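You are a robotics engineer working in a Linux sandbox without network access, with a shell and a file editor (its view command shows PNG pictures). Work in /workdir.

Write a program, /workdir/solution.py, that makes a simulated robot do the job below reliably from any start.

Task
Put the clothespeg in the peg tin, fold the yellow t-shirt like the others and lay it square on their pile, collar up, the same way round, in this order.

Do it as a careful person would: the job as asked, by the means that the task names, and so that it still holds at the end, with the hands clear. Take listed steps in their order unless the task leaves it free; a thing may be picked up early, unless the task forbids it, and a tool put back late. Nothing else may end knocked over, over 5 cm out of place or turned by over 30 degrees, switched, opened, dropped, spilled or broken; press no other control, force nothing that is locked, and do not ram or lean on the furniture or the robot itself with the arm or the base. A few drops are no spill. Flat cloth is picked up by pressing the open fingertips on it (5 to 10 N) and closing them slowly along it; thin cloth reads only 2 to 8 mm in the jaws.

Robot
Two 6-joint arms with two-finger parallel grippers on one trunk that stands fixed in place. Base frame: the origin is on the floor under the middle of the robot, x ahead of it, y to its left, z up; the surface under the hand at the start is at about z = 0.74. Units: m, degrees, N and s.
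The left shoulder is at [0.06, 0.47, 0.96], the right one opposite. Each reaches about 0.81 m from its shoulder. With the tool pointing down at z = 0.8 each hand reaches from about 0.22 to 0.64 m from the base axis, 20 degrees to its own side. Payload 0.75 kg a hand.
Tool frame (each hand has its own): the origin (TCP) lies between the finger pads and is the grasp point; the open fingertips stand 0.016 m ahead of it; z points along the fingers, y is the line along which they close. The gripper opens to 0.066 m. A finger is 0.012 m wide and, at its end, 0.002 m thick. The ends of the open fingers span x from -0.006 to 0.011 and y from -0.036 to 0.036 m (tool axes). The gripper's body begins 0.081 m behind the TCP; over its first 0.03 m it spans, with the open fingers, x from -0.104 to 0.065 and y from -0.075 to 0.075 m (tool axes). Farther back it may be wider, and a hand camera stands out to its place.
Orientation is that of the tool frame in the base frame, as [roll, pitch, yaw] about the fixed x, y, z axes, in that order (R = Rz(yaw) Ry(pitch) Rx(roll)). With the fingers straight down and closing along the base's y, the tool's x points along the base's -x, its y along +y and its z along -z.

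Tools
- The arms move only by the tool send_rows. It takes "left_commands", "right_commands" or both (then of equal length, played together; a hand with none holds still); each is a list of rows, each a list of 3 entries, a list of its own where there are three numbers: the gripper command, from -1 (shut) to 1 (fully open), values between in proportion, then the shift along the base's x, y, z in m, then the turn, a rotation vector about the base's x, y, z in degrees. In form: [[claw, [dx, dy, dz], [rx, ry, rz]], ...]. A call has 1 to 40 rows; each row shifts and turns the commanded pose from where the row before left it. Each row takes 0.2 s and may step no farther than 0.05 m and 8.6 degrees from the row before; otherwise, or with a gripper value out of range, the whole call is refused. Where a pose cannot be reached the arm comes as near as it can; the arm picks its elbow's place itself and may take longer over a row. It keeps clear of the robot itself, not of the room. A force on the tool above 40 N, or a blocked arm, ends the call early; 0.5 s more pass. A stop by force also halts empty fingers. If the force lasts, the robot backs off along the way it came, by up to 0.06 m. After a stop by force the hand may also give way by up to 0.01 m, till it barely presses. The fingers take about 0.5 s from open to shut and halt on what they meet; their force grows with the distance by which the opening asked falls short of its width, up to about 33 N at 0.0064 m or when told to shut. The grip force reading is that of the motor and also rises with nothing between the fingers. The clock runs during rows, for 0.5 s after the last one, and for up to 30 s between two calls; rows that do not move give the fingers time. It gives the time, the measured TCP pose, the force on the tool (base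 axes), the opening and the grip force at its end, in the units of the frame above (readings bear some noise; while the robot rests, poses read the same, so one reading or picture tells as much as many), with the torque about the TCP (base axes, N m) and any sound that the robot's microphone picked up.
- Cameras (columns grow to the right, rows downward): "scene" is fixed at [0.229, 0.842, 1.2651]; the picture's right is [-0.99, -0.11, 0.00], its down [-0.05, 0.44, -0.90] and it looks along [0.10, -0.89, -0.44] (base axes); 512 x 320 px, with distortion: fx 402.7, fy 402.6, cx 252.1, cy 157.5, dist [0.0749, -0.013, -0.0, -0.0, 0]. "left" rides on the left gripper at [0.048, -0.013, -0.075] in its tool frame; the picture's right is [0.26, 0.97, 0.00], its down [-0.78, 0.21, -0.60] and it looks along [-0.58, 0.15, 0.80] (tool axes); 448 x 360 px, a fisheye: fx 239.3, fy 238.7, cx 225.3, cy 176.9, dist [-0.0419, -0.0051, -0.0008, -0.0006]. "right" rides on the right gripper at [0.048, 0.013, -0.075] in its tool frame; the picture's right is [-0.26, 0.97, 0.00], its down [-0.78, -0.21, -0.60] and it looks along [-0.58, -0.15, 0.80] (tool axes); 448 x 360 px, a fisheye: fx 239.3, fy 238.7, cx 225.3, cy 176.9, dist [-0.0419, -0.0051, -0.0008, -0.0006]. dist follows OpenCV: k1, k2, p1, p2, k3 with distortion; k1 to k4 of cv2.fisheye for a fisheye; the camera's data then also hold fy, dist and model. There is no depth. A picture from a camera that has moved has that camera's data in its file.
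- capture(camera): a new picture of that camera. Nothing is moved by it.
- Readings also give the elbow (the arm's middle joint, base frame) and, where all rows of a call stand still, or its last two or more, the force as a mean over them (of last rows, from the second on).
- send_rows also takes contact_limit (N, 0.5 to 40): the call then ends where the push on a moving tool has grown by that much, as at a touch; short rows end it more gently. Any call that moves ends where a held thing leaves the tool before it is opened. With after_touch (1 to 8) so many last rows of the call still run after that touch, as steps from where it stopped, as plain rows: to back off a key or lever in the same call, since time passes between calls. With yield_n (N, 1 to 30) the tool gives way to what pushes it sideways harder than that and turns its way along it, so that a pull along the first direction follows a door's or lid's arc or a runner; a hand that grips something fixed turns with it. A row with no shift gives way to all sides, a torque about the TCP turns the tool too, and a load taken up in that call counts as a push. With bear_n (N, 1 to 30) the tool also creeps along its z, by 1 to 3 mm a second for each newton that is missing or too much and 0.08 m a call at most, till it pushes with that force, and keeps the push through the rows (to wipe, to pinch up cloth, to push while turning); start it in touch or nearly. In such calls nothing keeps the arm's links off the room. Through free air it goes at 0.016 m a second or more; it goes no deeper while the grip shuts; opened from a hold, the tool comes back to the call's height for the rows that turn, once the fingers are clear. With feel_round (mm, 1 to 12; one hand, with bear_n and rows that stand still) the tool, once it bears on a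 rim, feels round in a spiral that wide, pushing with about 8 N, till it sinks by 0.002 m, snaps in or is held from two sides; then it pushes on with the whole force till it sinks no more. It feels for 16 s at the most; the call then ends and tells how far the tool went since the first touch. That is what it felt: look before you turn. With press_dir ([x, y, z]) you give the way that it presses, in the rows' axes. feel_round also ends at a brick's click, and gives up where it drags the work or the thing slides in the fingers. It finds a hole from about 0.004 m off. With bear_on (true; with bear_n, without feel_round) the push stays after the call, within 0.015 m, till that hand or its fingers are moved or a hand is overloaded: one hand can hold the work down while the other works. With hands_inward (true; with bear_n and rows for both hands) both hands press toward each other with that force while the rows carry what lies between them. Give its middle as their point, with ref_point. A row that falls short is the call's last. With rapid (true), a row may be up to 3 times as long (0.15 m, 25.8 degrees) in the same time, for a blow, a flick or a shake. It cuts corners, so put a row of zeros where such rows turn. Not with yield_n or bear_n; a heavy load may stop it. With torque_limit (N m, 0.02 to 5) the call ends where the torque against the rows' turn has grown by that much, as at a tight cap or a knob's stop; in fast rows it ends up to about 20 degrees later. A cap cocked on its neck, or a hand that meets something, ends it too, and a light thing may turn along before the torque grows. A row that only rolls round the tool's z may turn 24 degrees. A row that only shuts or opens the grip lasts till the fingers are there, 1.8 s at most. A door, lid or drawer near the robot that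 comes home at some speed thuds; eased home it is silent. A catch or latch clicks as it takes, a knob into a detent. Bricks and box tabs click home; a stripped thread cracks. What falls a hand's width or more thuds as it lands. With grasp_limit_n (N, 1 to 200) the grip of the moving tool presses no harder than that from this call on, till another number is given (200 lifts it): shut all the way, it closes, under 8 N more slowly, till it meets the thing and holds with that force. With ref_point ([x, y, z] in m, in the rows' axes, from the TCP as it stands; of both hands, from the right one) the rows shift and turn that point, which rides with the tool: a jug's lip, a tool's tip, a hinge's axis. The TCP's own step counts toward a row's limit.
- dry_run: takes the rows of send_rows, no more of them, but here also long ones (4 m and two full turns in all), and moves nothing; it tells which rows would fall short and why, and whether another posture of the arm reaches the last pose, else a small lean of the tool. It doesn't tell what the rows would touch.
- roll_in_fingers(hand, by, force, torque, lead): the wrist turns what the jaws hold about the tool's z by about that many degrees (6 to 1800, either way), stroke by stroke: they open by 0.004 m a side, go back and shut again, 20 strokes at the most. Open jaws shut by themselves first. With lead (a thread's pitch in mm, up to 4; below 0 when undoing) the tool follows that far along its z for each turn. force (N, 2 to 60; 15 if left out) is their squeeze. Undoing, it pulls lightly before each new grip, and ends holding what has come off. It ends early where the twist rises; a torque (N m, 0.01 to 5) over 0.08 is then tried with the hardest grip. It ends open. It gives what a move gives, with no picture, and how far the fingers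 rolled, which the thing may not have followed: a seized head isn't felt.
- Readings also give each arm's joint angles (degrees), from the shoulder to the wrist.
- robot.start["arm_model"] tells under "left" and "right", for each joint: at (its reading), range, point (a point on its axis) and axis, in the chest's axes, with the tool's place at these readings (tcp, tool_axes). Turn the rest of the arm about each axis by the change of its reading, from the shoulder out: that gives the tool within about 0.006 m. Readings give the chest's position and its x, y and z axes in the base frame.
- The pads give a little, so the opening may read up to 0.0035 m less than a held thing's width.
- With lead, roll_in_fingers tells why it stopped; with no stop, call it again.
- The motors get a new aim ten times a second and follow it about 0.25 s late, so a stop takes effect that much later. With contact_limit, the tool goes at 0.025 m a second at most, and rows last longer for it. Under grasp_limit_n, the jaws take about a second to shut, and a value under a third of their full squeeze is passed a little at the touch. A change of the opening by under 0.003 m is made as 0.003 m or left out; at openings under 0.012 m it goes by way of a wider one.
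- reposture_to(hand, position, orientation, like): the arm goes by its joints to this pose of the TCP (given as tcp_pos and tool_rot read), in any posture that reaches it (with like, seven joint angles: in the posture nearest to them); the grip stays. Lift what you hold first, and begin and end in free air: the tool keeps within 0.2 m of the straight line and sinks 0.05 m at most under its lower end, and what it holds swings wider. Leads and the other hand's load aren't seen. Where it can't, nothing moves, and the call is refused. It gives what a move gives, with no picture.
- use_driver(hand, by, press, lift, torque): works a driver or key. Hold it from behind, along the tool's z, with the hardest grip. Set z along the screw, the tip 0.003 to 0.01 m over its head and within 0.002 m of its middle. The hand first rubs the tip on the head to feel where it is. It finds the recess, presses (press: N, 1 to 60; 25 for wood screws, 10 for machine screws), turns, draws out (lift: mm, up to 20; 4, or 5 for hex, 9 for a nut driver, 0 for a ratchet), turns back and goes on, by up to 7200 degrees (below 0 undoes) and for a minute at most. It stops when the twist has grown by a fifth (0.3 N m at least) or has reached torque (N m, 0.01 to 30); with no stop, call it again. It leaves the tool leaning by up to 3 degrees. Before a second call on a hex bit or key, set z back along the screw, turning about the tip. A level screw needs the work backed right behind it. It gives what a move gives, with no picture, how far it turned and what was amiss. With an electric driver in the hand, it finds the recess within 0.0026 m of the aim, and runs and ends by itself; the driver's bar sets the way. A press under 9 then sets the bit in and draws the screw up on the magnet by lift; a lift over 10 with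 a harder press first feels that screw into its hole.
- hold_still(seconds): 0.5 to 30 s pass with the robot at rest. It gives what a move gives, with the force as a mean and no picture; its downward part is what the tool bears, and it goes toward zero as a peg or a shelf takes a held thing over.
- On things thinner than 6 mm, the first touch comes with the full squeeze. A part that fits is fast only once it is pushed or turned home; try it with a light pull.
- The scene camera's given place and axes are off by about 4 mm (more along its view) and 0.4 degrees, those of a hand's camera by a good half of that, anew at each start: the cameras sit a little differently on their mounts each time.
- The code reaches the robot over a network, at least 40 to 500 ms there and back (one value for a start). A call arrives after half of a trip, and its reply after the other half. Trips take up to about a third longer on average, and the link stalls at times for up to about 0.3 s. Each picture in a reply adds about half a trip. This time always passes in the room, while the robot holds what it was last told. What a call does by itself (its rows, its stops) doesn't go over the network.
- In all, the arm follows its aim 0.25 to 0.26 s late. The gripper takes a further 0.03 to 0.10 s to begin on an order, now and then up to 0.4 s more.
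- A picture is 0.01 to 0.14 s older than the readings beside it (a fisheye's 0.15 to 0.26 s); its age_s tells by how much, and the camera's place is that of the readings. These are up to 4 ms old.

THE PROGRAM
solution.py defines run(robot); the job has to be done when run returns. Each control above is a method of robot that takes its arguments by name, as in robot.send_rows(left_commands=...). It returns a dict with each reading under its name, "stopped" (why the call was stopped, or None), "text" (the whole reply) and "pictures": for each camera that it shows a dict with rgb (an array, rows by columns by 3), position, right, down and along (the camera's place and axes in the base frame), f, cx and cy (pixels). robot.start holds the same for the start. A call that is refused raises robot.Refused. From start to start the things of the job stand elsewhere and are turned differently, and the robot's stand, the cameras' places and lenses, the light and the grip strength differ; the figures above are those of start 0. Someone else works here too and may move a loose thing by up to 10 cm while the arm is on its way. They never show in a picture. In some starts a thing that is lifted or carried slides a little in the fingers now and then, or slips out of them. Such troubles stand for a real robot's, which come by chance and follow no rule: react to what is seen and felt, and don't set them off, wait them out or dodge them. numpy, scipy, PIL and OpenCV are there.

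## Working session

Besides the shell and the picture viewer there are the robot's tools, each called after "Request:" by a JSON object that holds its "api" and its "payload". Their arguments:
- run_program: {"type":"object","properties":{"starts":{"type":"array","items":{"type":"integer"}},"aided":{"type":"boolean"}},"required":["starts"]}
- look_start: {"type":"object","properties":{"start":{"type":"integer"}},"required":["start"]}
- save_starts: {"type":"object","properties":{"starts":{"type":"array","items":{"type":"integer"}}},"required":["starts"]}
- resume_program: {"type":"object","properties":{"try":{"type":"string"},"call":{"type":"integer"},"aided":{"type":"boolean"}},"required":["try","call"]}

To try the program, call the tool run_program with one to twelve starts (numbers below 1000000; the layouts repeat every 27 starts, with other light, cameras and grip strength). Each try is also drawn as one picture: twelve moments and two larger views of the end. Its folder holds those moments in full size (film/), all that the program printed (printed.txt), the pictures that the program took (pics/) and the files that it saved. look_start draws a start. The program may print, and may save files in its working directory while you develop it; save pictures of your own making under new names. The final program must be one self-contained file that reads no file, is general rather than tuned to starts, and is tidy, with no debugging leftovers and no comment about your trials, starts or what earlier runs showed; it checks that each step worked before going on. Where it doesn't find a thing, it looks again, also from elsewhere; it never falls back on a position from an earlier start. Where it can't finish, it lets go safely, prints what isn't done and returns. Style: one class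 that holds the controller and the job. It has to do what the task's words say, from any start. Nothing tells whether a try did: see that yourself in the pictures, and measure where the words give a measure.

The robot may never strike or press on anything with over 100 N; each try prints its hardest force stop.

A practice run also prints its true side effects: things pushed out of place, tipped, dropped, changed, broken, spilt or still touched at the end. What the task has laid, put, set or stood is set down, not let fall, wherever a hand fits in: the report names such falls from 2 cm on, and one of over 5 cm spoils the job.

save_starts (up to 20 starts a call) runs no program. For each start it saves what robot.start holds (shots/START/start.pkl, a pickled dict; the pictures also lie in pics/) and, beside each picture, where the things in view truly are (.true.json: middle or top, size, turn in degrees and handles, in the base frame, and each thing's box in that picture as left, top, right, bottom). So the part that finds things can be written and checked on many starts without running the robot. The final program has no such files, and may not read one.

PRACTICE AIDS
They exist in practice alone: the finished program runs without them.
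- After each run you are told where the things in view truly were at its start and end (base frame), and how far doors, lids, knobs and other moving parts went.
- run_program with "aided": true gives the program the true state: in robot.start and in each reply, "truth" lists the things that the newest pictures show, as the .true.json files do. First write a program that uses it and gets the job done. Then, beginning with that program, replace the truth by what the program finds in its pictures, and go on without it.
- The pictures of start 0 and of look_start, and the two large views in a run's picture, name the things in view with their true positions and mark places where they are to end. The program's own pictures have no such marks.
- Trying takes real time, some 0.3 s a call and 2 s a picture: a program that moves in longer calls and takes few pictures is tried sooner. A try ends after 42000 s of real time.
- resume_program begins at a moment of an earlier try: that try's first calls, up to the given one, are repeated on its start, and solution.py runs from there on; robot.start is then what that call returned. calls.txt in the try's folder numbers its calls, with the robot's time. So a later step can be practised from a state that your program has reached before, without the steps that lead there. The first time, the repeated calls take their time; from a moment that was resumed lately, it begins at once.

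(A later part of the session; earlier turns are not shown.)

```bash
cd /workdir/dev; cat part1.py
```

```text
"""Puts the clothespeg in its tin, then folds the yellow t-shirt onto the pile of the others.

The shirt is opened out and laid face up, folded in half, and draped on the pile so that both of its sides turn
under. That takes both hands, so the tray and the pile are shifted for the while and put back at the end.
"""
from itertools import combinations, product
from types import SimpleNamespace

import cv2
import numpy as np
from scipy import ndimage
from scipy.optimize import least_squares
from scipy.spatial.transform import Rotation

TABLE, RIM, PILE_TOP = 0.74, 0.78, 0.782
MIDDLE = 0.1
OPEN, SHUT = 1.0, -1.0
SIDE = {"left": 1, "right": -1}
OTHER = {"left": "right", "right": "left"}

UPPER_ARM, FOREARM, HAND, ELBOW_BEND = 0.3058, 0.3, 0.1997, np.radians(11.27)
FINGERTIP, REACH, SAG = 0.016, 0.594, 0.009
DOWN = np.diag([-1.0, 1.0, -1.0])
FLANGE = np.array([[0, 0, 1.0], [0, 1, 0], [-1, 0, 0]])
PALM_BALLS = [[0, y, -0.096, 0.023] for y in np.linspace(-0.06, 0.06, 6)] + [
    [0, 0, -0.13, 0.033], [0, 0, -0.165, 0.033], [-0.05, 0, -0.115, 0.022], [-0.082, 0, -0.118, 0.03],
    [0.05, 0, -0.08, 0.022]]
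HAND_BALLS = np.array([[0, 0, -0.015, 0.02], [0, 0, -0.055, 0.03]] + PALM_BALLS)

CELL = 0.004
MAP_X, MAP_Y = np.meshgrid(np.arange(0.12, 1.0, CELL), np.arange(-0.8, 0.8, CELL), indexing="ij")
MAP = np.stack([MAP_X, MAP_Y], -1)

# One half of each outline, as (along, across). A shirt's collar points along; the flat shirt's origin is on its hem.
SHIRT, FOLDED, TRAY, TIN = (np.concatenate([half, np.array(half)[::-1] * [1, -1]]) for half in (
    [[0.407, 0], [0.42, 0.06], [0.379, 0.14], [0.305, 0.25], [0.225, 0.2], [0.24, 0.153], [0, 0.146]],
    [[0.096, 0], [0.106, 0.052], [0.095, 0.062], [0.085, 0.088], [-0.095, 0.083], [-0.106, 0.07]],
    [[0.135, 0.1], [0.12, 0.115], [-0.12, 0.115], [-0.135, 0.1]],
    [[0.08, 0.042], [-0.08, 0.042]]))
SHIRT_LENGTH, APPLE, APPLE_AREA = 0.42, 0.277, 0.0031
SHOULDER, HALF_FOLD, SIDE_FOLD = np.array([0.386, 0.127]), 0.2, 0.085
PILE_SIZE = np.array([0.229, 0.189])


# ---------------------------------------------------------------- geometry

def wrap(angle, period=360):
    return (angle + period / 2) % period - period / 2


def hinge(x):
    return np.maximum(x, 0)


def length(v):
    return np.linalg.norm(v, axis=-1)


def unit(v):
    return np.asarray(v, float) / (length(v) + 1e-12)


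def bearing(v):
    return np.degrees(np.arctan2(v[1], v[0]))


def toward(angle):
    return np.stack([np.cos(np.radians(angle)), np.sin(np.radians(angle))], -1)


def at(xy, z):
    xy = np.asarray(xy, float)[..., :2]
    return np.concatenate([xy, np.full(xy.shape[:-1] + (1,), z)], -1)


def placed(points, frame):
    """Points given in a frame (x, y, angle), in the base frame."""
    points, frame = np.asarray(points), np.asarray(frame)
    return frame[..., :2] + points[..., :1] * toward(frame[..., 2]) + points[..., 1:] * toward(frame[..., 2] + 90)


def local(points, frame):
    """Points of the base frame in a frame (x, y, angle)."""
    frame = np.asarray(frame)
    offset, u = points - frame[..., :2], toward(frame[..., 2])
    return np.stack([offset[..., 0] * u[..., 0] + offset[..., 1] * u[..., 1],
                     offset[..., 1] * u[..., 0] - offset[..., 0] * u[..., 1]], -1)


def about(axis, radians):
    c, s, i, j = np.cos(radians), np.sin(radians), (axis + 1) % 3, (axis + 2) % 3
    R = np.eye(3)
    R[i, i], R[i, j], R[j, i], R[j, j] = c, -s, s, c
    return R


def leaning(lean, azimuth):
    """The rotation that swings a downward tool's tip toward the azimuth."""
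    turn = about(2, np.radians(azimuth))
    return turn @ about(1, -np.radians(lean)) @ turn.T


def tool(yaw=0, lean=0, azimuth=None):
    """A downward tool whose camera looks toward yaw; its jaws close across that."""
    return leaning(lean, yaw if azimuth is None else azimuth) @ about(2, np.radians(yaw)) @ DOWN


def jaws(opening):
    return opening / 0.033 - 1


def block(frame, outline, top):
    """A thing that stands in the way, as a box around its outline."""
    return SimpleNamespace(frame=np.array(frame), half=np.max(outline, 0), top=top)


def distance_to(box, points):
    beside = length(hinge(abs(local(points[..., :2], box.frame)) - box.half))
    return np.hypot(beside, hinge(points[..., 2] - box.top))


STAND = block([-0.1, 0, 0], [[0.3, 0.6]], 0.83)


# ---------------------------------------------------------------- the arms

def shoulder(hand):
    return np.array([0.06, 0.47 * SIDE[hand], 0.96])


def heading(hand, p):
    return bearing(np.asarray(p)[:2] - shoulder(hand)[:2])


def radius(hand, p):
    return length(np.asarray(p)[..., :2] - shoulder(hand)[:2])


def easy_yaw(hand, p, yaw):
    """Of yaw and its opposite, the one that needs the lesser roll of the wrist."""
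    return heading(hand, p) + wrap(yaw - heading(hand, p), 180)


def elbow(hand, q):
    return shoulder(hand) + (about(2, -SIDE[hand] * q[0]) @ about(1, q[1] + ELBOW_BEND))[:, 2] * UPPER_ARM


def forward(hand, q):
    s = SIDE[hand]
    fore = about(2, -s * q[0]) @ about(1, q[1] + q[2] - np.pi / 2)
    wrist = fore @ about(0, -s * q[3]) @ about(1, q[4]) @ about(0, -s * q[5])
    return elbow(hand, q) + fore[:, 0] * FOREARM + wrist[:, 0] * HAND, wrist @ FLANGE


def inverse(hand, p, R):
    s = SIDE[hand]
    w = p - R[:, 2] * HAND - shoulder(hand)
    d = np.sqrt(w @ w)
    waist = np.arctan2(w[1], w[0])
    rise = np.arccos(min(1, (UPPER_ARM**2 + d * d - FOREARM**2) / (2 * UPPER_ARM * d)))
    inner = np.arccos(max(-1, (UPPER_ARM**2 + FOREARM**2 - d * d) / (2 * UPPER_ARM * FOREARM)))
    q1 = np.arctan2(np.hypot(w[0], w[1]), w[2]) - rise - ELBOW_BEND
    q2 = np.pi - inner + ELBOW_BEND
    M = (about(2, waist) @ about(1, q1 + q2 - np.pi / 2)).T @ R @ FLANGE.T
    return np.array([-s * waist, q1, q2, -s * np.arctan2(M[1, 0], -M[2, 0]),
                     np.arctan2(np.hypot(M[1, 0], M[2, 0]), M[0, 0]), -s * np.arctan2(M[0, 1], M[0, 2])])


def strain(hand, p, R):
    """Above zero where the pose lies beyond the arm's reach or the wrist's bend."""
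    q = np.degrees(inverse(hand, p, R))
    return max(length(p - R[:, 2] * HAND - shoulder(hand)) - REACH, (q[4] - 120) * 0.003, (q[1] - 67) * 0.0015)


def within_reach(hand, p, R):
    """The pose, leaned outward by as little as reach asks, and drawn in if that is not enough."""
    if strain(hand, p, R) <= 0:
        return p, R
    azimuth, offset = heading(hand, p), p - shoulder(hand)
    present = np.degrees(np.arctan2(R[:2, 2] @ toward(azimuth), -R[2, 2]))
    low, high = 0, max(0, np.degrees(np.arctan2(np.hypot(*offset[:2]), -offset[2])) - 26 - present)
    for _ in range(9):
        middle = (low + high) / 2
        low, high = (low, middle) if strain(hand, p, leaning(middle, azimuth) @ R) <= 0 else (middle, high)
    R = leaning(high, azimuth) @ R
    for _ in range(40):
        excess = strain(hand, p, R)
        if excess <= 1e-4:
            break
        p = p - at(toward(azimuth), 0) * excess
    return p, R


def stance(tips, yaws, things, give, lean=0, seed=None):
    """Tool poses for given fingertips that are in reach and keep clear of each other and of the things.

    Each tool twists away from its yaw, and leans along and across it, by as little as it must; give weighs these.
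    """
    def poses(x):
        turns = {hand: leaning(across, yaws[hand] + 90) @ tool(yaws[hand] + twist, lean + along, yaws[hand])
                 for hand, (twist, along, across) in zip(tips, x.reshape(-1, 3))}
        return {hand: dict(p=tips[hand] - R[:, 2] * FINGERTIP, R=R) for hand, R in turns.items()}

    def faults(x):
        found, hulls = [], []
        for hand, pose in poses(x).items():
            p, R = pose["p"], pose["R"]
            q, wrist = inverse(hand, p, R), p - R[:, 2] * HAND
            balls = np.r_[np.c_[HAND_BALLS[:, :3] @ R.T + p, HAND_BALLS[:, 3]],
                          np.c_[np.linspace(wrist, elbow(hand, q), 8), np.full(8, 0.033)]]
            q, body = np.degrees(q), balls[2:]
            found += [length(wrist - shoulder(hand)) - REACH + 0.003, (q[1] - 66) * 0.0015, (q[4] - 118) * 0.002,
                      (22 - q[4]) * 0.001, (abs(q[3]) - 100) * 0.0003, (abs(q[5]) - 168) * 0.001,
                      TABLE + 0.012 - min(body[:, 2] - body[:, 3])]
            found += [0.014 - min(distance_to(box, body) - body[:, 3]) for box in (STAND, *things)]
            hulls.append(balls)
        if len(hulls) == 2:
            a, b = hulls
            found.append(0.018 - np.min(length(a[:, None, :3] - b[:, :3]) - a[:, None, 3] - b[:, 3]))
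        return hinge(np.array(found))

    weights = np.tile(give, len(tips))
    x = np.zeros(len(weights)) if seed is None else seed
    if faults(0 * x).any():
        for softness in (0.01, 0.003, 0.001):
            x = least_squares(lambda y: np.r_[(y - 100) / weights, faults(y - 100) / softness], x + 100,
                              x_scale=10, diff_step=2e-3, max_nfev=12, ftol=1e-3).x - 100
    else:
        x = 0 * x
    return SimpleNamespace(poses=poses(x), turns=x, effort=length(x / weights), fault=faults(x).max())


# ---------------------------------------------------------------- pictures

def picture(data):
    u, _, v = np.linalg.svd(np.array([data["right"], data["down"], data["along"]], float).T)
    return SimpleNamespace(
        rgb=np.asarray(data["rgb"]), position=np.array(data["position"], float), R=u @ v, colours=None,
        focal=np.array([data["f"], data.get("fy", data["f"])]), centre=np.array([data["cx"], data["cy"]]),
        dist=np.array(data.get("dist", np.zeros(5)), float), fisheye=data.get("model") == "fisheye")


def project(pic, points):
    c = (points - pic.position) @ pic.R
    r = np.hypot(c[..., 0], c[..., 1]) + 1e-12
    t = np.arctan2(r, c[..., 2]) if pic.fisheye else r / np.maximum(c[..., 2], 1e-3)
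    terms = pic.dist[:4] if pic.fisheye else pic.dist[[0, 1, 4]]
    bent = t * np.polyval(np.r_[terms[::-1], 1], np.minimum(t * t, 2.2))
    return c[..., :2] * (bent / r)[..., None] * pic.focal + pic.centre


def rectify(pic, image, z):
    """The image as seen from straight above, for what lies at height z."""
    uv = project(pic, at(MAP, z)).astype(np.float32)
    return cv2.remap(np.asarray(image, np.float32), uv[..., 0], uv[..., 1], cv2.INTER_LINEAR)


def tints(pic):
    """Each pixel's warmth, greenness and brightness against the table's; that is the bluest wide thing in view."""
    rgb = cv2.GaussianBlur(pic.rgb.astype(np.float32), (0, 0), 0.7) + 3
    warm, green = np.log(rgb[..., 0] / rgb[..., 2]), np.log(rgb[..., 1] / np.sqrt(rgb[..., 0] * rgb[..., 2]))
    light = rgb.max(2)
    lit = light > 0.4 * np.percentile(light, 80)
    table = lit & (warm < np.percentile(warm[lit], 8) + 0.13)
    return warm - np.median(warm[table]), green - np.median(green[table]), light / np.median(light[table])


def table_grain(pic):
    """The table top's mottling on the map, and where it is seen."""
    sight = at(MAP, TABLE) - pic.position
    sight /= length(sight)[..., None]
    warm, green, light = (cv2.GaussianBlur(tint, (0, 0), 1) for tint in tints(pic))
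    table = (warm < 0.14) & (abs(green) < 0.1) & (light > 0.55)
    seen = rectify(pic, ndimage.binary_erosion(table, iterations=3), TABLE) > 0.99
    seen = (seen & (sight @ pic.R[:, 2] > 0.45) & (sight[..., 2] < -0.33)).astype(np.float32)
    grey = np.log(cv2.GaussianBlur(pic.rgb.astype(np.float32), (0, 0), 0.8) @ np.float32([0.45, 0.4, 0.15]) + 5)
    grey = rectify(pic, grey, TABLE) * seen
    fine, coarse = (cv2.GaussianBlur(grey, (0, 0), s) / (cv2.GaussianBlur(seen, (0, 0), s) + 1e-4) for s in (0.9, 3))
    grain = (fine - coarse) * seen
    spread = 1.48 * np.median(abs(grain[seen > 0])) + 1e-6 if seen.any() else 1
    return np.clip(grain / spread, -2.5, 2.5).astype(np.float32), seen


def match_grain(first, second, search, half=14, stride=12):
    """Pairs of map points at which two pictures show the same patch of the table."""
    (a, seen_a), (b, seen_b) = first, second
    size, pad = 2 * half + 1, half + search
    usable = (cv2.blur(seen_a, (size, size)) > 0.6) & (cv2.blur(seen_b, (size, size)) > 0.4)
    a, b, pairs = np.pad(a, half), np.pad(b, pad), []
    for i, j in np.argwhere(usable[::stride, ::stride]) * stride:
        score = cv2.matchTemplate(b[i:i + 2 * pad + 1, j:j + 2 * pad + 1], a[i:i + size, j:j + size], cv2.TM_CCORR)
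        _, best, _, (v, u) = cv2.minMaxLoc(score)
        if not (0 < u < 2 * search and 0 < v < 2 * search) or best < 0.2 * size**2:
            continue
        before, after = score[[u - 1, u], [v, v - 1]], score[[u + 1, u], [v, v + 1]]
        shift = np.array([u, v]) - search + 0.5 * (before - after) / (before + after - 2 * best - 1e-6)
        score[max(0, u - 3):u + 4, max(0, v - 3):v + 4] = 0
        if score.max() < 0.72 * best:
            pairs.append([MAP[i, j], MAP[i, j] + shift * CELL])
    return np.reshape(pairs, (-1, 2, 2))


def colours(pic):
    """Sort a picture's pixels by their tints, which glare washes out; the robot's own dark parts are not clear."""
    warm, green, light = tints(pic)
    glare = hinge(cv2.GaussianBlur(pic.rgb[..., 0].astype(np.float32), (0, 0), 0.7) - 225) / 30
    core = (warm > 0.78 - 0.28 * glare) & (green > np.maximum(0.125 - 0.02 * glare, 0.11 * warm)) & (light > 0.3)
    yellow = ndimage.binary_dilation(core, iterations=3) & (warm > 0.66 - 0.2 * glare) & (green > 0.07)
    dark = (light < 0.62) & (abs(warm - 0.35) < 0.25) & (abs(green) < 0.1) | (light < 0.2)
    dark = ndimage.binary_dilation(ndimage.binary_opening(dark, iterations=2), iterations=3)
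    sunlit = (light > 1.25) & (abs(warm - 0.33) < 0.12)
    return {"yellow": yellow, "clear": ~dark, "red": (warm > 0.6) & (green < 0.13 * glare - 0.22),
            "green": (green > 0.13 - 0.095 * sunlit) & (abs(warm - 0.35) < 0.3) & (light > 0.3) & ~yellow,
            "table": (warm < 0.19) & (abs(green) < 0.1) & (light > 0.3),
            "pale": (warm > 0.28) & (warm < 1.2) & (abs(green - 0.02) < 0.13) & (light > 0.6) | yellow}


def survey(pics, colour, z):
    """The share of the views that see a colour at each place of the map; near and steep views count most."""
    votes, weights = 0, 1e-9
    for pic in pics:
        pic.colours = pic.colours or colours(pic)
        sight = at(MAP, z) - pic.position
        distance = length(sight)
        clear, found = np.moveaxis(rectify(pic, np.dstack([pic.colours["clear"], pic.colours[colour]]), z), -1, 0)
        weight = (clear > 0.99) * (sight @ pic.R[:, 2] > 0.3 * distance) * sight[..., 2]**6 / distance**8
        votes, weights = votes + weight * found, weights + weight
    return votes / weights


# ---------------------------------------------------------------- shapes on the map

def largest(mask, around=None):
    """The largest patch of a mask, or the one that is largest around a place, with its holes filled."""
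    labels, _ = ndimage.label(ndimage.binary_opening(mask))
    counted = labels.ravel() if around is None else labels[length(MAP - around) < 0.08]
    return ndimage.binary_fill_holes(labels == 1 + np.argmax(np.bincount(counted, minlength=2)[1:]))


def area(mask):
    return mask.sum() * CELL**2


def extent(mask, frame):
    """A mask's least and greatest coordinates in a frame."""
    return np.percentile(local(MAP[mask], frame), [0.3, 99.7], 0) + [[-CELL / 2], [CELL / 2]]


def overlap(a, b):
    return (a & b).sum() / max(1, (a | b).sum())


def painted(polygon):
    image = np.zeros(MAP_X.shape, np.uint8)
    cv2.fillPoly(image, [np.round((polygon - MAP[0, 0])[:, ::-1] / CELL * 16).astype(np.int32)], 1, shift=4)
    return image > 0


def border(mask):
    contours, _ = cv2.findContours(mask.astype(np.uint8), cv2.RETR_EXTERNAL, cv2.CHAIN_APPROX_NONE)
    columns, rows = max(contours, key=len)[:, 0].T
    return MAP[rows, columns]


def convex(points):
    return cv2.convexHull(points.astype(np.float32))[:, 0].astype(float)


def hull_of(mask):
    return painted(convex(border(mask))) if mask.any() else mask


def dense(polygon, step=0.006):
    return np.concatenate([np.linspace(a, b, int(length(b - a) / step + 0.5), endpoint=False)
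                           for a, b in zip(polygon, np.roll(polygon, -1, 0))])


def depth_in(mask):
    """The distance from a mask's edge, above zero inside it."""
    return (ndimage.distance_transform_edt(mask) - ndimage.distance_transform_edt(~mask) - mask + 0.5) * CELL


def lookup(field, points, order=1):
    return ndimage.map_coordinates(field, np.moveaxis((points - MAP[0, 0]) / CELL, -1, 0), order=order, mode="nearest")


def settle(misses, start, scales=(0.02, 0.005)):
    """Adjust frames (x, y, angle, ...) until most of the misses vanish; give them and their cost."""
    x, size = np.array(start, float), np.resize([0.01, 0.01, 3], len(start))
    for scale in scales:
        result = least_squares(lambda y: misses(x + (y - 10) * size), np.full(len(x), 10.0), loss="cauchy",
                               f_scale=scale, diff_step=0.01, max_nfev=15)
        x = x + (result.x - 10) * size
    return x, result.cost


def fit_outline(mask, points, middle, angles):
    """The frame at which an outline's points lie best on a mask's edge, and the share of them that do."""
    depth = depth_in(mask)
    frame, _ = min((settle(lambda x: lookup(depth, placed(points, x)), [*middle, angle]) for angle in angles),
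                   key=lambda fit: fit[1])
    return frame, np.mean(abs(lookup(depth, placed(points, frame))) < 0.01)


def find_thing(mask, outline, angles=range(0, 360, 45)):
    mask = largest(mask)
    if area(mask) < 0.5 * area(painted(outline + 0.5)):
        return None
    frame, share = fit_outline(mask, dense(outline), MAP[mask].mean(0), angles)
    return frame if share > 0.55 else None


def find_peg(pale, ground, likely):
    """The best match for a pale bar of the peg's size with nothing but the ground around it: (score, frame)."""
    cells = np.stack(np.mgrid[-20:21, -20:21], -1) * CELL
    pale, ground, best = pale.astype(np.float32), ground.astype(np.float32), (0, np.zeros(3))
    for angle in range(0, 180, 6):
        beyond = np.max(abs(local(cells, [0, 0, angle])) - [0.055, 0.008], -1)
        bar, ring = (np.float32(part / part.sum()) for part in (beyond < 0, abs(beyond - 0.012) < 0.005))
        score = (cv2.filter2D(pale, -1, bar - ring) * hinge(2 * cv2.filter2D(ground, -1, ring) - 1)) * likely
        if score.max() > best[0]:
            best = (score.max(), np.r_[MAP.reshape(-1, 2)[score.argmax()], angle])
    return best
```

```bash
cd /workdir/dev; cat part2.py; cat dev.py; cat ed.py
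```

```text
# ---------------------------------------------------------------- the shirt's lie

SHIRT_DEPTH = depth_in(painted(SHIRT + [0.3, 0]))
NO_CREASE = np.array([-1.0, 0, 0])


def shirt_depth(points, frame):
    return lookup(SHIRT_DEPTH, local(points, frame) + [0.3, 0])


def mirrored(points, crease):
    """A crease is a frame on the fold line whose first axis points into the cloth."""
    return placed(local(points, crease) * [-1, 1], crease)


def lying_at(points, frame, crease):
    """Where points of the flat shirt lie when it is folded over at a crease."""
    points = local(placed(points, frame), crease)
    return placed(np.stack([abs(points[..., 0]), points[..., 1]], -1), crease)


def folded_depth(points, frame, crease):
    layers = np.maximum(shirt_depth(points, frame), shirt_depth(mirrored(points, crease), frame))
    return np.minimum(layers, local(points, crease)[..., 0])


def astray(apple, place):
    return area(apple & (length(MAP - place) > 0.06)) > 0.08 * APPLE_AREA + 0.2 * area(apple)


def read_lie(mask, apple):
    """Explain a silhouette as the shirt lying flat, or folded over once along one of the silhouette's sides."""
    depth, edge, outline = depth_in(mask), border(mask), dense(SHIRT, 0.015)
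    edge = edge[::max(1, len(edge) // 100)]
    corners = cv2.approxPolyDP(convex(edge).astype(np.float32)[:, None], 0.015, True)[:, 0].astype(float)
    sides = sorted(zip(corners, np.roll(corners, -1, 0)), key=lambda side: -length(side[1] - side[0]))
    creases = [np.r_[(a + b) / 2, bearing(b - a) + 90] for a, b in sides[:3] if length(b - a) > 0.2]
    middles, angles = MAP[::5, ::5][mask[::5, ::5]], np.arange(0, 360, 10)[:, None]
    frames = np.concatenate([middles - 0.22 * toward(angles), np.repeat(angles[..., None], len(middles), 1)], -1)

    def misses(frame, crease, every=1):
        return np.concatenate([folded_depth(edge[::every], frame, crease),
                               hinge(-lookup(depth, lying_at(outline[::every], frame, crease)))], -1)

    lies = []
    for crease in [NO_CREASE] + creases:
        cost = np.minimum(abs(misses(frames[:, :, None], crease, 3)), 0.03).mean(-1)
        least = cost.min(1)
        dips = np.flatnonzero((least <= np.roll(least, 1)) & (least <= np.roll(least, -1)))
        for i in sorted(dips, key=least.__getitem__)[:4]:
            start = np.r_[frames[i, cost[i].argmin()], crease]
            x, rest = settle(lambda x: misses(x[:3], x[3:]), start, (0.015, 0.006))
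            rest *= 0.75 if crease is NO_CREASE else 1
            rest *= 2 if astray(apple, lying_at([APPLE, 0], x[:3], x[3:])) else 1
            lies.append(SimpleNamespace(frame=x[:3], crease=x[3:], cost=rest, mask=mask, depth=depth))
    lie = min(lies, key=lambda lie: lie.cost)
    lie.overlap = overlap(mask, folded_depth(MAP, lie.frame, lie.crease) > 0)
    return lie


def grip_at(mask, corner):
    """The spot at which to pinch a corner of the cloth, and the bearing that leads inward from it."""
    inward = unit(MAP[mask & (length(MAP - corner) < 0.05)].mean(0) - corner)
    return corner + 0.018 * inward, bearing(inward)


def diagonals(lie):
    """Pairs of spots on a sleeve's tip and on the opposite corner of the hem, where both lie bare and well apart."""
    corners = convex(border(lie.mask))
    for side in (1, -1):
        ends = np.array([[0.29, 0.24 * side], [0, -0.146 * side]])
        flat, lying = placed(ends, lie.frame), lying_at(ends, lie.frame, lie.crease)
        doubled = shirt_depth(mirrored(flat, lie.crease), lie.frame) > -0.01
        covered = any(doubled & (abs(local(flat, lie.crease)[:, 0]) > 0.03))
        seen = corners[length(corners - lying[:, None]).argmin(1)]
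        if length(seen - lying).max() < 0.045 and length(seen[0] - seen[1]) > 0.25 and not covered:
            yield [grip_at(lie.mask, corner)[0] for corner in seen]


def collar_outline():
    top = dense(SHIRT)
    return top[(top[:, 0] > 0.3) & (abs(top[:, 1]) < 0.115)]


def find_shoulders(lie, apple):
    """The frame that suits the collar's outline and a spot just inside the rim of each shoulder, if they show."""
    neck, ahead = lying_at([[SHOULDER[0], 0], [SHIRT_LENGTH, 0]], lie.frame, lie.crease)
    top = collar_outline() - [SHOULDER[0], 0]
    frame, _ = settle(lambda x: lookup(lie.depth, placed(top, x)), [*neck, bearing(ahead - neck)], (0.01, 0.004))
    lines = [placed(np.linspace([0.012, across], [-0.045, across], 30), frame) for across in SHOULDER[1] * np.r_[1, -1]]
    spots = [line[lookup(lie.depth, line) > 0.008][:1] for line in lines]
    fits = np.mean(abs(lookup(lie.depth, placed(top, frame))) < 0.007) > 0.6
    frame[:2] = placed([-SHOULDER[0], 0], frame)
    if fits and all(map(len, spots)) and not astray(apple, placed([APPLE, 0], frame)):
        return SimpleNamespace(frame=frame, spots=np.concatenate(spots))
    return None


def lies_open(mask, shoulders):
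    """Whether the shirt's trunk and shoulders lie flat, with little cloth anywhere else but in the sleeves."""
    along, across = np.moveaxis(local(MAP, shoulders.frame), -1, 0)
    trunk = (abs(along - 0.24) < 0.13) & (abs(across) < 0.125)
    stray = (along > SHIRT_LENGTH + 0.012) | (along < 0.15) & (abs(across) > 0.185)
    return (min(mask[trunk & (across * side > 0.05)].mean() for side in (1, -1)) > 0.93 and area(mask & stray) < 0.002
            and local(shoulders.spots, shoulders.frame)[:, 0].min() > 0.36)


def fit_halved(mask, apple, guess):
    """The frame of the shirt folded in half, square to its fold, and how far along it that fold lies."""
    depth, collar, fold = depth_in(mask), collar_outline(), np.linspace([0, -0.1], [0, 0.1], 120)

    def misses(x):
        outline = placed(np.r_[collar, fold + [x[3], 0]], x[:3])
        return np.r_[lookup(depth, outline), np.repeat(local(apple, x[:3])[1] / 2, 60)]

    x, _ = settle(misses, [*(apple - APPLE * toward(guess)), guess, HALF_FOLD], (0.03, 0.01))
    return x[:3], x[3]


# ---------------------------------------------------------------- pushing the pile

RUN_UP, SKIM, PUSH_LEAN, LOADED_LEAN = 0.035, 0.004, 22, 28
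PUSH_WRISTS = (HAND + FINGERTIP) * toward([80, 60])
PUSH_KINDS = list(product((0, 90, 180, 270), (-5, -2.5, 0, 2.5, 5)))
POSE_STEP = np.array([0.02, 0.02, 10])
POSES = np.stack(np.mgrid[14:37, -36:8, :36], -1) * POSE_STEP


def pose_cells(frames):
    cells = (frames - POSES[0, 0, 0]) / POSE_STEP
    return np.clip(cells[..., 0], 0, 22), np.clip(cells[..., 1], 0, 43), cells[..., 2] % 36


def pose_lookup(field, frames):
    return ndimage.map_coordinates(np.dstack([field, field[..., :1]]), pose_cells(frames), order=1)


def arc(starts, face, bend, travel):
    """The pile's frames, and the fingertips' (x, y, way), as one of its faces is pushed along a circle."""
    behind, aside, follows = (0.114, -0.008 * bend, 0.8) if face % 180 == 0 else (0.09, -0.01 * bend, 1)
    turned, starts = np.degrees(bend * travel)[:, None], starts[..., None, :]
    shifts = (travel * np.sinc(turned[:, 0] / 360))[:, None] * toward(face + turned[:, 0] / 2)
    touches = placed([-behind, aside], np.c_[shifts, turned + face])
    middles = placed([behind, -aside], np.c_[touches, follows * turned + face])
    return (np.concatenate([placed(middles, starts), starts[..., 2:] + follows * turned], -1),
            np.concatenate([placed(touches, starts), starts[..., 2:] + turned + face], -1))


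def push_toil(path, travel, room):
    """For each hand, what it costs to push so far along a path; endless from where it lacks reach or room."""
    ways, toil = toward(path[..., 2]), {}
    tips = path[..., :2] - np.where(travel > 0, 0, RUN_UP)[:, None] * ways
    aside = 0.033 * ways[..., ::-1] * [1, -1]
    free = np.minimum(lookup(room, tips + aside, 0), lookup(room, tips - aside, 0)) > 0.022
    free &= tips[..., 0] > 0.27 + 0.04 * hinge(ways[..., 0])
    for hand, effort in (("left", 1.8), ("right", 1)):
        stretch = np.minimum(*(np.hypot(radius(hand, tips - back * ways), up - 0.21) for back, up in PUSH_WRISTS))
        easy = free & (stretch < REACH - 0.008) & (radius(hand, tips - 0.06 * ways) > 0.28)
        toil[hand] = np.where(np.logical_and.accumulate(easy, -1) & (travel > 0), effort + 2 * travel, np.inf)
    return toil


def push_guide(error, room, table):
    """For each pose of the pile: the risk of passing there, and the toil left, on average, till error is under 1."""
    clearance = np.min([lookup(room, placed(point, POSES)) for point in dense(convex(FOLDED * 1.07), 0.04)], 0)
    risk = (hinge(0.025 - clearance) / 0.012)**2 + hinge(0.06 - clearance) / 0.06
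    risk += (hinge(0.115 - lookup(table, POSES[..., :2])) / 0.025)**2
    travel, moves = np.arange(16) * 0.02, []
    for face, bend in PUSH_KINDS:
        frames, path = arc(POSES, face, bend, travel)
        cells = np.ravel_multi_index(np.rint(pose_cells(frames)).astype(int), risk.shape, mode="wrap")
        toil = np.minimum(*push_toil(path, travel, room).values()) + np.maximum.accumulate(risk.ravel()[cells], -1)
        moves.append((cells.astype(np.uint16), toil.astype(np.float32)))
    rest = np.full(risk.shape, 40.0)
    for _ in range(14):
        best = np.min([(toil + np.float32(rest.ravel())[cells]).min(-1) for cells, toil in moves], 0)
        rest = np.where(error(POSES) < 1, error(POSES) / 2, np.minimum(best, 40))
        rest = ndimage.gaussian_filter(rest, 0.5, mode=("nearest", "nearest", "wrap"))
    return SimpleNamespace(risk=risk, rest=rest, room=room, error=error)


def best_push(frame, guide, shunned):
    """The hand, the fingertips' path and the pile's next frame for the push that leaves the least toil."""
    travel, options = np.arange(31) * 0.01, []
    for face, bend in PUSH_KINDS:
        frames, path = arc(frame, face, bend, travel)
        after = np.where(guide.error(frames) < 0.8, guide.error(frames) / 2,
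                         pose_lookup(guide.rest, frames) + 2.0 * (travel < 0.035))
        after += np.maximum.accumulate(pose_lookup(guide.risk, frames)) + 4 * (face == shunned)
        for hand, toil in push_toil(path, travel, guide.room).items():
            n = np.argmin(toil + after)
            options.append(SimpleNamespace(toil=(toil + after)[n], hand=hand, face=face, path=path[:n + 1],
                                           frame=frames[n]))
    return min(options, key=lambda option: option.toil)
"""Development wrapper: logs, keeps pictures and checkpoints."""
import sys, time, pickle, os, shutil, traceback, functools
sys.path.insert(0,'/workdir/dev')
import job
from job import *
class Enough(BaseException): pass
LIMIT=dict(real=12000,advance=20,trouble=6)
class Link:
    def __init__(s,robot):
        s.r=robot; s.start=robot.start; s.Refused=robot.Refused; s.n=0; s.truth={}; s.f=open('log.txt','w'); s.note(robot.start); s.tags=['']; s.job=None; s.last=robot.start; s.t0=time.time(); s.shown={}; s.count={}
    @property
    def tag(s): return '.'.join(s.tags[-2:]).strip('.')
    def note(s,r):
        for t in r.get('truth',[]) or []: s.truth[t['name']]=t
    def say(s,*a): print(*a,file=s.f,flush=True)
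    def send_rows(s,**kw):
        if time.time()-s.t0>LIMIT['real']: raise SystemError('time limit')
        t=time.time(); L=s.last=s.r.send_rows(**kw); s.n+=1; s.note(L); hands=[h for h in SIDE if h+'_commands' in kw]
        line='#%d %s [%.1f s, %d rows, real %.0f/%.0f] %s'%(s.n,s.tag,L['clock'],len(kw[hands[0]+'_commands']),time.time()-t,time.time()-s.t0,L['stopped'] or '')
        for h in hands:
            J=s.job; p,R=forward(h,np.radians(np.delete(L[h+'_joint angles'],2))+J.error[h][:6])
            line+=' | %s %s e%s lean %.0f F%s w%.1f'%(h[0],J.aim[h].p.round(3).tolist(),((p-J.aim[h].p)*1000).round().astype(int).tolist(),np.degrees(np.arccos(-R[2,2])),np.round(L[h+'_contact_force']).astype(int).tolist(),L[h+'_gripper_width']*1000)
        extra=[l for l in L['text'].split('\n') if not l.startswith(('clock','left_','right_','chest','left joints','right joints'))]
        s.say(line.replace(', ',','),*extra); return L
    def reposture_to(s,**kw):
        s.n+=1; s.say('#%d reposture'%s.n,kw['hand']); s.last=s.r.reposture_to(**kw); return s.last
    def capture(s,camera):
        r=s.r.capture(camera=camera); s.n+=1; s.note(r)
        pickle.dump(dict(cam=camera,tag=s.tag,pic=r['pictures'][camera],error=s.job.error,mount=s.job.mount,state={k:v for k,v in s.last.items() if k not in('pictures','text','arm_model')},truth=dict(s.truth)),open('cap%03d_%s_%s.pkl'%(s.n,camera,s.tag),'wb'))
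        return r
    def __getattr__(s,k): return getattr(s.r,k)
def short(x):
    if isinstance(x,np.ndarray): return str(np.round(x,3).tolist()) if x.size<=12 else 'arr%s'%(x.shape,)
    if isinstance(x,(float,np.floating)): return '%.3f'%x
    if isinstance(x,SimpleNamespace): return 'pic' if hasattr(x,'rgb') else '<'+' '.join('%s=%s'%(k,short(v)) for k,v in vars(x).items())+'>'
    if isinstance(x,dict): return '{'+' '.join('%s:%s'%(k,short(v)) for k,v in x.items())+'}'
    if isinstance(x,(list,tuple)): return 'pics%d'%len(x) if x and hasattr(x[0],'rgb') else '['+' '.join(map(short,x))+']'
    return 'fn' if callable(x) else str(x)
STEPS='take_stock stow_peg grasp_peg deliver_peg make_room shift_tray find_pile push return_pile lift_heap take_end trail open_out spread regain pat take_off lay_flat halve read_halved fetch_pile take_halved lay_aside drape advance finish set_down pinch hoist tauten verify'.split()
NOTED='calibrate tray_in tin_in pile_in peg_in handiest_hold flaws'.split()
SAVED='make_room advance finish fetch_pile take_halved drape return_pile'.split()
PEEK={'hoist','tauten'}
class Dev(Folder):
    def __init__(s,robot,saved=None):
        L=Link(robot); L.job=s; shutil.copy('/workdir/dev/job.py','job.py')
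        if saved:
            S=pickle.load(open(saved,'rb')); s.__dict__.update(S['job']); L.truth.update(S['truth']); L.n=S['n']; s.robot=L; L.last=s.state; s.args=S['args']
        else: Folder.__init__(s,L)
    def save(s,name,args):
        L=s.robot; d={k:v for k,v in s.__dict__.items() if k not in('robot','args')}; d['state']={k:v for k,v in s.state.items() if k not in('pictures','arm_model')}
        pickle.dump(dict(job=d,truth=dict(L.truth),n=L.n,args=args),open('%03d_%s.sav'%(L.n,name),'wb'))
    def truths(s):
        L=s.robot
        for n,t in L.truth.items():
            if n.split()[-1] in('pot','spool') or L.shown.get(n)==str(t.get('centre'))+str(t.get('yaw')) and 'folded' not in n: continue
            L.shown[n]=str(t.get('centre'))+str(t.get('yaw'))
            L.say('      true',n,*[str(t[k]).replace(' ','') for k in ('centre','yaw','own_corners','neck','top_z','lies_open') if k in t])
def traced(name,step):
    f=getattr(Folder,name)
    @functools.wraps(f)
    def g(s,*a,**k):
        L=s.robot
        if step:
            if name in SAVED: s.save(name,a)
            if name in('advance','set_down'):
                L.count[name]=L.count.get(name,0)+1
                if L.count.get('advance',0)>LIMIT['advance'] or L.count.get('set_down',0)>LIMIT['trouble']: raise SystemError('step limit')
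            L.say(' '*len(L.tags)+'>',name,short(list(a)) if a else ''); L.tags.append(name)
        t=time.process_time()
        try:
            r=f(s,*a,**k)
            if r is not None or not step: L.say(' '*len(L.tags)+'=',name,short(r),'(cpu %.1f)'%(time.process_time()-t))
            if name in PEEK and getattr(s,'peek',False): s.shoot('scene')
            if name in('take_stock','find_pile','shift_tray','stow_peg','read_halved','flaws'): s.truths()
            if name=='calibrate': L.say('   errors',*[np.degrees(s.error[h][:6]).round(1) for h in SIDE])
            return r
        except RuntimeError as e:
            L.say(' '*len(L.tags)+'!',name,e); raise
        finally:
            if step: L.tags.pop()
    return g
for n in STEPS+NOTED:
    if hasattr(Folder,n): setattr(Dev,n,traced(n,n in STEPS))
def watch(L):
    for name in ('read_lie','best_push','lies_open','find_shoulders'):
        def g(*a,f=getattr(job,name),name=name,**k):
            t=time.process_time(); r=f(*a,**k)
            L.say('     ',name,[(r.hand,short(r.path[0]),short(r.path[-1])),round(r.toil,1)] if name=='best_push' else short(r),'(cpu %.1f)'%(time.process_time()-t)); return r
        setattr(job,name,g)
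def dev(robot,saved=None,cls=Dev,peek=False):
    s=cls(robot,saved); s.peek=peek; watch(s.robot); return s
def sub(f,*pairs):
    s=open('/workdir/dev/'+f).read()
    for a,b in zip(pairs[::2],pairs[1::2]):
        assert s.count(a)==1,(s.count(a),a[:80])
        s=s.replace(a,b)
    open('/workdir/dev/'+f,'w').write(s)
def between(f,a,b,new):
    s=open('/workdir/dev/'+f).read(); assert s.count(a)==1,a; i=s.index(a); j=s.index(b,i+1)
    open('/workdir/dev/'+f,'w').write(s[:i]+new+s[j:])
```

```bash
cd /workdir/runs; ls 029_start32 | head -20; ls 029_start32/pics | head; ls 029_start32/pics | wc -l; head -c 1500 029_start32/calls.txt; cat 029_start32/printed.txt | head; nproc; df -h /workdir | tail -1
```

```text
053_make_room.sav
069_advance.sav
107_advance.sav
124_advance.sav
151_advance.sav
168_advance.sav
195_advance.sav
209_advance.sav
225_finish.sav
232_fetch_pile.sav
272_take_halved.sav
283_drape.sav
294_return_pile.sav
349_return_pile.sav
calls.txt
cap006_left_take_stock.pkl
cap007_right_take_stock.pkl
cap009_left_take_stock.pkl
cap010_right_take_stock.pkl
cap012_left_take_stock.pkl
000_left.json
000_left.png
000_right.json
000_right.png
000_scene.json
000_scene.png
007_left.json
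007_left.png
008_right.json
008_right.png
220
1 0.8 s send_rows
2 2.3 s reposture_to
3 3.1 s send_rows
4 4.7 s reposture_to
5 6.5 s send_rows
6 6.6 s capture
7 6.8 s capture
8 10.0 s send_rows
9 10.1 s capture
10 10.2 s capture
11 14.1 s send_rows
12 14.2 s capture
13 14.3 s capture
14 16.6 s send_rows
15 16.7 s capture
16 16.8 s capture
17 20.3 s send_rows
18 20.4 s capture
19 20.5 s capture
20 20.6 s capture
21 34.0 s send_rows
22 34.1 s capture
23 35.8 s send_rows
24 35.9 s capture
25 42.7 s send_rows
26 42.8 s capture
27 45.8 s send_rows
28 47.8 s send_rows
29 50.0 s send_rows
30 51.3 s send_rows
31 52.7 s send_rows
32 55.4 s send_rows
33 55.5 s capture
34 55.6 s capture
35 57.1 s send_rows
36 57.1 s capture
37 57.3 s capture
38 57.4 s capture
39 59.5 s send_rows
40 59.6 s capture
41 61.2 s send_rows
42 61.3 s capture
43 68.0 s send_rows
44 68.1 s capture
45 71.0 s send_rows
46 73.0 s send_rows
47 76.6 s send_rows
48 77.8 s send_rows
49 79.2 s send_rows
50 81.9 s send_rows
51 82.0 s capture
52 83.7 s send_rows
53 83.7 s capture
54 87.2 s send_rows
55 87.3 s capture
56 88.9 s send_rows
57 89.0 s capture
58 90.5 s send_rows
59 90.6 s capture
60 92.2 s send_rows
61 92.3 s capture
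62 94.3 s send_rows
63 96.5 s send_rows
64 97.9 s send_rows
65 99.8 s send_rows
66 101.8 s send_rows
67 101.8 s capture
68 103.5 s send_rows
69 103.6 s capture
70 106.0 s send_rows
71 106.1 s capture
72 106.2 s capture
73 107.7 s send_rows
74 107.8 s capture
75 107.9 s capture
76 108.1 s capture
77 111.1 s send_rows
78 111.2 s capture
79 112.9 Done.
2
/dev/vda        252G  5.8G   76G   8% /
```

```bash
cd /workdir/dev; cat taper.py final.py steps.py; python3 taper.py 029_start32 029_start34 029_start36 029_start37 029_start39 029_start43 029_start45 029_start65 029_start84
```

```text
"""outline of the bundle at the first verify: near/far edges at the fold end, middle and collar end"""
from final import *
import os
for run in sys.argv[1:]:
    G=groups(run)
    for f in sorted(glob.glob(f'/workdir/runs/{run}/*drape.sav')):
        n0=int(os.path.basename(f)[:3]); ns=[g for g in G if n0<g[0]<n0+30]
        if not ns: continue
        P=load(run,ns[0]); J=job_at(run,n0); along,far=J.args; T=P[-1].truth; fr=J.things['pile'].frame
        tr=np.r_[T['folded green t-shirt']['centre'][:2],T['folded green t-shirt']['yaw']+90] if T else fr
        m=J.shirt_in(P,PILE_TOP+0.015,tr[:2]); Q=local(MAP[m],tr)*[1,far]; e=extent(m,tr); o=''
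        for a in (-0.085,-0.04,0.02,0.065):
            q=Q[abs(Q[:,0]-e[:,0].mean()-a)<0.006,1]; o+=' [%4.0f %4.0f]'%(q.min()*1e3-2,q.max()*1e3+2) if len(q) else ' -'
        y=T.get('yellow t-shirt',{}); c=np.array(y.get('corners',np.zeros((4,3)))); C=np.c_[local(c[:,:2],tr)*[1,far],c[:,2]-PILE_TOP]*1000; C=C[np.lexsort((C[:,1]>0,C[:,0]>0))]
        print(run[:3],run[9:].rjust(3),'far%+d'%far,'ends %4.0f %4.0f'%tuple(e[:,0]*1e3),'near/far',o,'top %2.0f'%((y.get('top_z',0)-PILE_TOP)*1e3),C.round().astype(int).tolist())
"""close views of the bundle on the pile"""
from v3 import *
import re
def groups(run):
    G=[]
    for f in sorted([f for t in ('verify*','advance.finish.','finish.find_pile.') for f in glob.glob(f'/workdir/runs/{run}/cap*{t}pkl')],key=lambda f:int(re.search(r'cap(\d+)',f)[1])):
        n=int(re.search(r'cap(\d+)',f)[1])
        if G and n-G[-1][-1]<=2: G[-1].append(n)
        else: G.append([n])
    return G
def final(run):
    ims=[]
    for ns in groups(run):
        P=load(run,ns); T=P[-1].truth
        if T: g=T['folded green t-shirt']; y=T['yellow t-shirt']; fr=np.r_[g['centre'][:2],g['yaw']+90]
        else: J=job_at(run,ns[0]); fr=J.things['pile'].frame; y={}
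        V=View(P,PILE_TOP+0.018,xr=(-0.15,0.15),yr=(-0.15,0.15),res=0.3/330,frame=fr)
        V.im=(V.im/1.15).astype(np.uint8)
        V.poly(np.array([[1,1],[1,-1],[-1,-1],[-1,1]])*[0.1145,0.0945],(0,255,0))
        m=largest(survey(P,'yellow',PILE_TOP+0.015)>0.5); Q=local(MAP[m],fr); lo,hi=np.percentile(Q,[0.2,99.8],0)+[[-0.002],[0.002]]
        V.text('%s %d top %.3f'%(run,ns[0],y.get('top_z',0))).text('%.0f %.0f | %.0f %.0f fill %.2f'%(lo[0]*1e3,hi[0]*1e3,lo[1]*1e3,hi[1]*1e3,area(m)/np.prod(hi-lo)),324)
        if y:
            for c in y['corners']: V.dot(local(np.array(c[:2]),fr),(255,0,0),2)
            V.dot(local(np.array(y['neck'][:2]),fr),(0,0,0),2)
            print(run,ns[0],'corners',np.c_[(local(np.array(y['corners'])[:,:2],fr)*1000).round(),np.array(y['corners'])[:,2]*1000].astype(int).tolist(),'neck',(local(np.array(y['neck'][:2]),fr)*1000).round(),'centre',(local(np.array(y['centre'][:2]),fr)*1000).round())
        ims+=[V]
    return ims
if __name__=='__main__':
    sheet([i for r in sys.argv[1:] for i in final(r)],4)
import sys,re
for run in sys.argv[1:]:
    print('==',run); last=''
    for l in open(f'/workdir/runs/{run}/log.txt'):
        m=re.match(r'#(\d+) .*?\[([\d.]+) s',l)
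        if m: last='#%s t=%.0f'%(m[1],float(m[2]))
        s=l.strip()
        if re.match(r'> (advance)',s): print(); print(last,end=' ')
        elif re.match(r'> (lift_heap|take_end|open_out|lay_flat|halve|fetch_pile|drape|lay_aside|take_halved|make_room|grasp_peg|verify|spread|regain)',s): print(s.split()[1]+(s.split()[-1][:-1] if s.startswith('> halve') else ''),end=' ')
        elif s.startswith('> push'): print('p',end='')
        elif s.startswith('> trail'): print('t',end=' ')
        elif s.startswith('read_lie'): print('ov'+re.search(r'overlap=([\d.]+)',s)[1][:4],end=' ')
        elif s.startswith('find_shoulders None'): print('noSh',end=' ')
        elif s.startswith('lies_open'): print('open='+s.split()[1][0],end=' ')
        elif s.startswith('= handiest_hold None'): print('noHold',end=' ')
        elif s.startswith('!'):
            if s.split(' ',2)[2]!=globals().get('e') or last!=globals().get('el'): print('[%s %s %s]'%(last.split()[0],s.split()[1],s.split(' ',2)[2][:42]),end=' ')
            e=s.split(' ',2)[2]; el=last
    print('\nend',last)
029  32 far-1 ends -112  109 near/far  [-104   80] [-105   87] [-102   93] [-100   94] top 32 [[-103, -94, 17], [-87, 83, 9], [86, -94, 9], [111, 86, 21]]
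029  34 far-1 ends -114  112 near/far  [ -89   73] [ -93   82] [ -95   84] [ -95   85] top 33 [[-106, -78, 6], [-118, 70, 17], [90, -90, 17], [103, 84, 11]]
029  36 far-1 ends -118  106 near/far  [ -93   89] [ -91   94] [ -89   97] [ -89   98] top 39 [[-103, -88, 21], [-94, 76, 18], [95, -87, 13], [102, 87, 6]]
029  37 far+1 ends -114  106 near/far  [ -86   72] [ -95   86] [ -95   90] [ -91   89] top 52 [[-119, -74, 18], [-93, 70, 12], [89, -90, 22], [88, 78, 1]]
029  39 far-1 ends -115  117 near/far  [ -91   79] [ -91   90] [ -88   93] [ -89   94] top 37 [[-98, -84, 22], [-88, 82, 5], [106, -74, 12], [98, 91, 14]]
029  43 far-1 ends -117  106 near/far  [ -92   85] [ -94   86] [ -93   85] [ -93   80] top 33 [[-100, -86, 17], [-115, 82, 16], [91, -81, 21], [110, 79, 12]]
029  45 far+1 ends -109  116 near/far  [ -83   70] [ -90   90] [ -95   96] [ -94   93] top 52 [[-103, -68, 25], [-96, 55, 6], [98, -100, 16], [100, 78, 16]]
029  65 far+1 ends -119  103 near/far  [ -84   85] [ -92   96] [ -95   99] [ -93  101] top 47 [[-113, -73, 33], [-102, 78, 16], [85, -90, 18], [96, 76, 10]]
029  84 far-1 ends -147  105 near/far  [ -88   77] [ -91   91] [ -89   98] [ -86   99] top 41 [[-101, -81, 15], [-142, 46, 24], [96, -72, 18], [99, 89, 14]]
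029  84 far-1 ends -127  105 near/far  [ -93   87] [ -96   93] [ -94   91] [ -99   88] top 38 [[-112, -90, 16], [-121, 71, 19], [93, -83, 14], [104, 84, 18]]
```

```bash
cd /workdir/runs; grep -h -i "out of reach\|falls short\|fell short" 02[5-9]_start*/log.txt | grep '^#' | cut -c1-520 | head -30; echo; grep -h '^#' 029_start*/log.txt | sed -E 's/.*w[0-9.-]+ ?//' | sed -E 's/[0-9.-]+/N/g' | sort | uniq -c | sort -rn | head -20
```

```text
#345 advance [506.6 s,10 rows,real 9/9977]  | l [0.37,0.24,1.105] e[5,0,6] lean 1 F[-4,2,-4] w66.0 | r [0.37,-0.1,1.105] e[16,2,-1] lean 3 F[-2,-1,0] w65.8 right hand out of reach, approached as far as the arm can: row 10 (row 10: joint 5 at its end (1 is at the shoulder); short by 0.01 m and 2.0 degrees) stops so far: 2, the hardest at 42 N
#461 halve.hoist [744.4 s,20 rows,real 82/11809]  | l [0.592,0.173,1.181] e[-7,8,-46] lean 33 F[-1,1,0] w2.5 | r [0.339,0.157,1.177] e[-5,-15,-46] lean 51 F[0,-2,-2] w2.1 left hand out of reach, approached as far as the arm can: row 18 (row 18: the arm is stretched; short by 0.017 m and 4.0 degrees) stops so far: 1, the hardest at 40 N
#9  [15.4 s,8 rows,real 5/42]  | l [0.45,0.25,1.0] e[117,-3,-9] lean 1 F[-7,2,-1] w65.9 | r [0.45,-0.25,1.0] e[120,0,-12] lean 2 F[-4,-1,1] w65.9 left hand out of reach, approached as far as the arm can: row 3 (row 3: the arm is stretched; short by 0.016 m and 0.0 degrees) right hand out of reach, approached as far as the arm can: row 3 (row 3: the arm is stretched; short by 0.013 m and 0.0 degrees)
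#9  [14.4 s,8 rows,real 4/40]  | l [0.45,0.25,1.0] e[119,0,-16] lean 2 F[-1,0,0] w66.0 | r [0.45,-0.25,1.0] e[121,-1,-13] lean 1 F[-6,-2,-2] w66.0 left hand out of reach, approached as far as the arm can: row 3 (row 3: the arm is stretched; short by 0.012 m and 0.0 degrees) right hand out of reach, approached as far as the arm can: row 3 (row 3: the arm is stretched; short by 0.012 m and 0.0 degrees)
#401 take_halved.hoist [608.8 s,9 rows,real 25/9745]  | l [0.403,0.139,1.148] e[-53,5,-306] lean 14 F[1,-1,-3] w7.3 | r [0.406,0.007,1.145] e[-48,0,-313] lean 2 F[0,0,-2] w7.3 left hand out of reach, approached as far as the arm can: row 2 (row 2: the arm would meet the other arm; short by 0.004 m and 0.0 degrees)
#417 advance.find_pile [630.8 s,5 rows,real 9/10064]  | l [0.34,0.42,1.04] e[1,-1,5] lean 1 F[3,-2,2] w65.8 | r [0.327,-0.261,1.06] e[-13,30,-272] lean 42 F[13,8,10] w66.1 right hand out of reach, approached as far as the arm can: row 4 (row 4: the arm would meet the robot's body; short by 0.014 m and 6.0 degrees)
#418 set_down [631.8 s,3 rows,real 6/10070]  | l [0.34,0.42,1.12] e[-1,0,-41] lean 2 F[0,0,-1] w54.9 | r [0.314,-0.231,0.868] e[-3,-2,-81] lean 41 F[12,7,6] w56.3 right hand out of reach, approached as far as the arm can: row 2 (row 2: the arm would meet the robot's body; short by 0.035 m and 0.0 degrees)

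   3018 
    701 stops so far: N, the hardest at N N
     22 #N reposture right
     15 #N reposture left
      7 stops so far: N, the hardest at N N stopped in row N (right hand): the force on the tool passed its limit at N N (the readings are from after the stop); the commanded pose is now the measured one
      2 right hand out of reach, approached as far as the arm can: row N (row N: the arm would meet the robot's body; short by N m and N degrees)
      1 stopped in row N (right hand): the held thing left the tool; the commanded pose is now the measured one
      1 stopped in row N (left hand): the held thing left the tool; the commanded pose is now the measured one
      1 left hand out of reach, approached as far as the arm can: row N (row N: the arm would meet the other arm; short by N m and N degrees)
```

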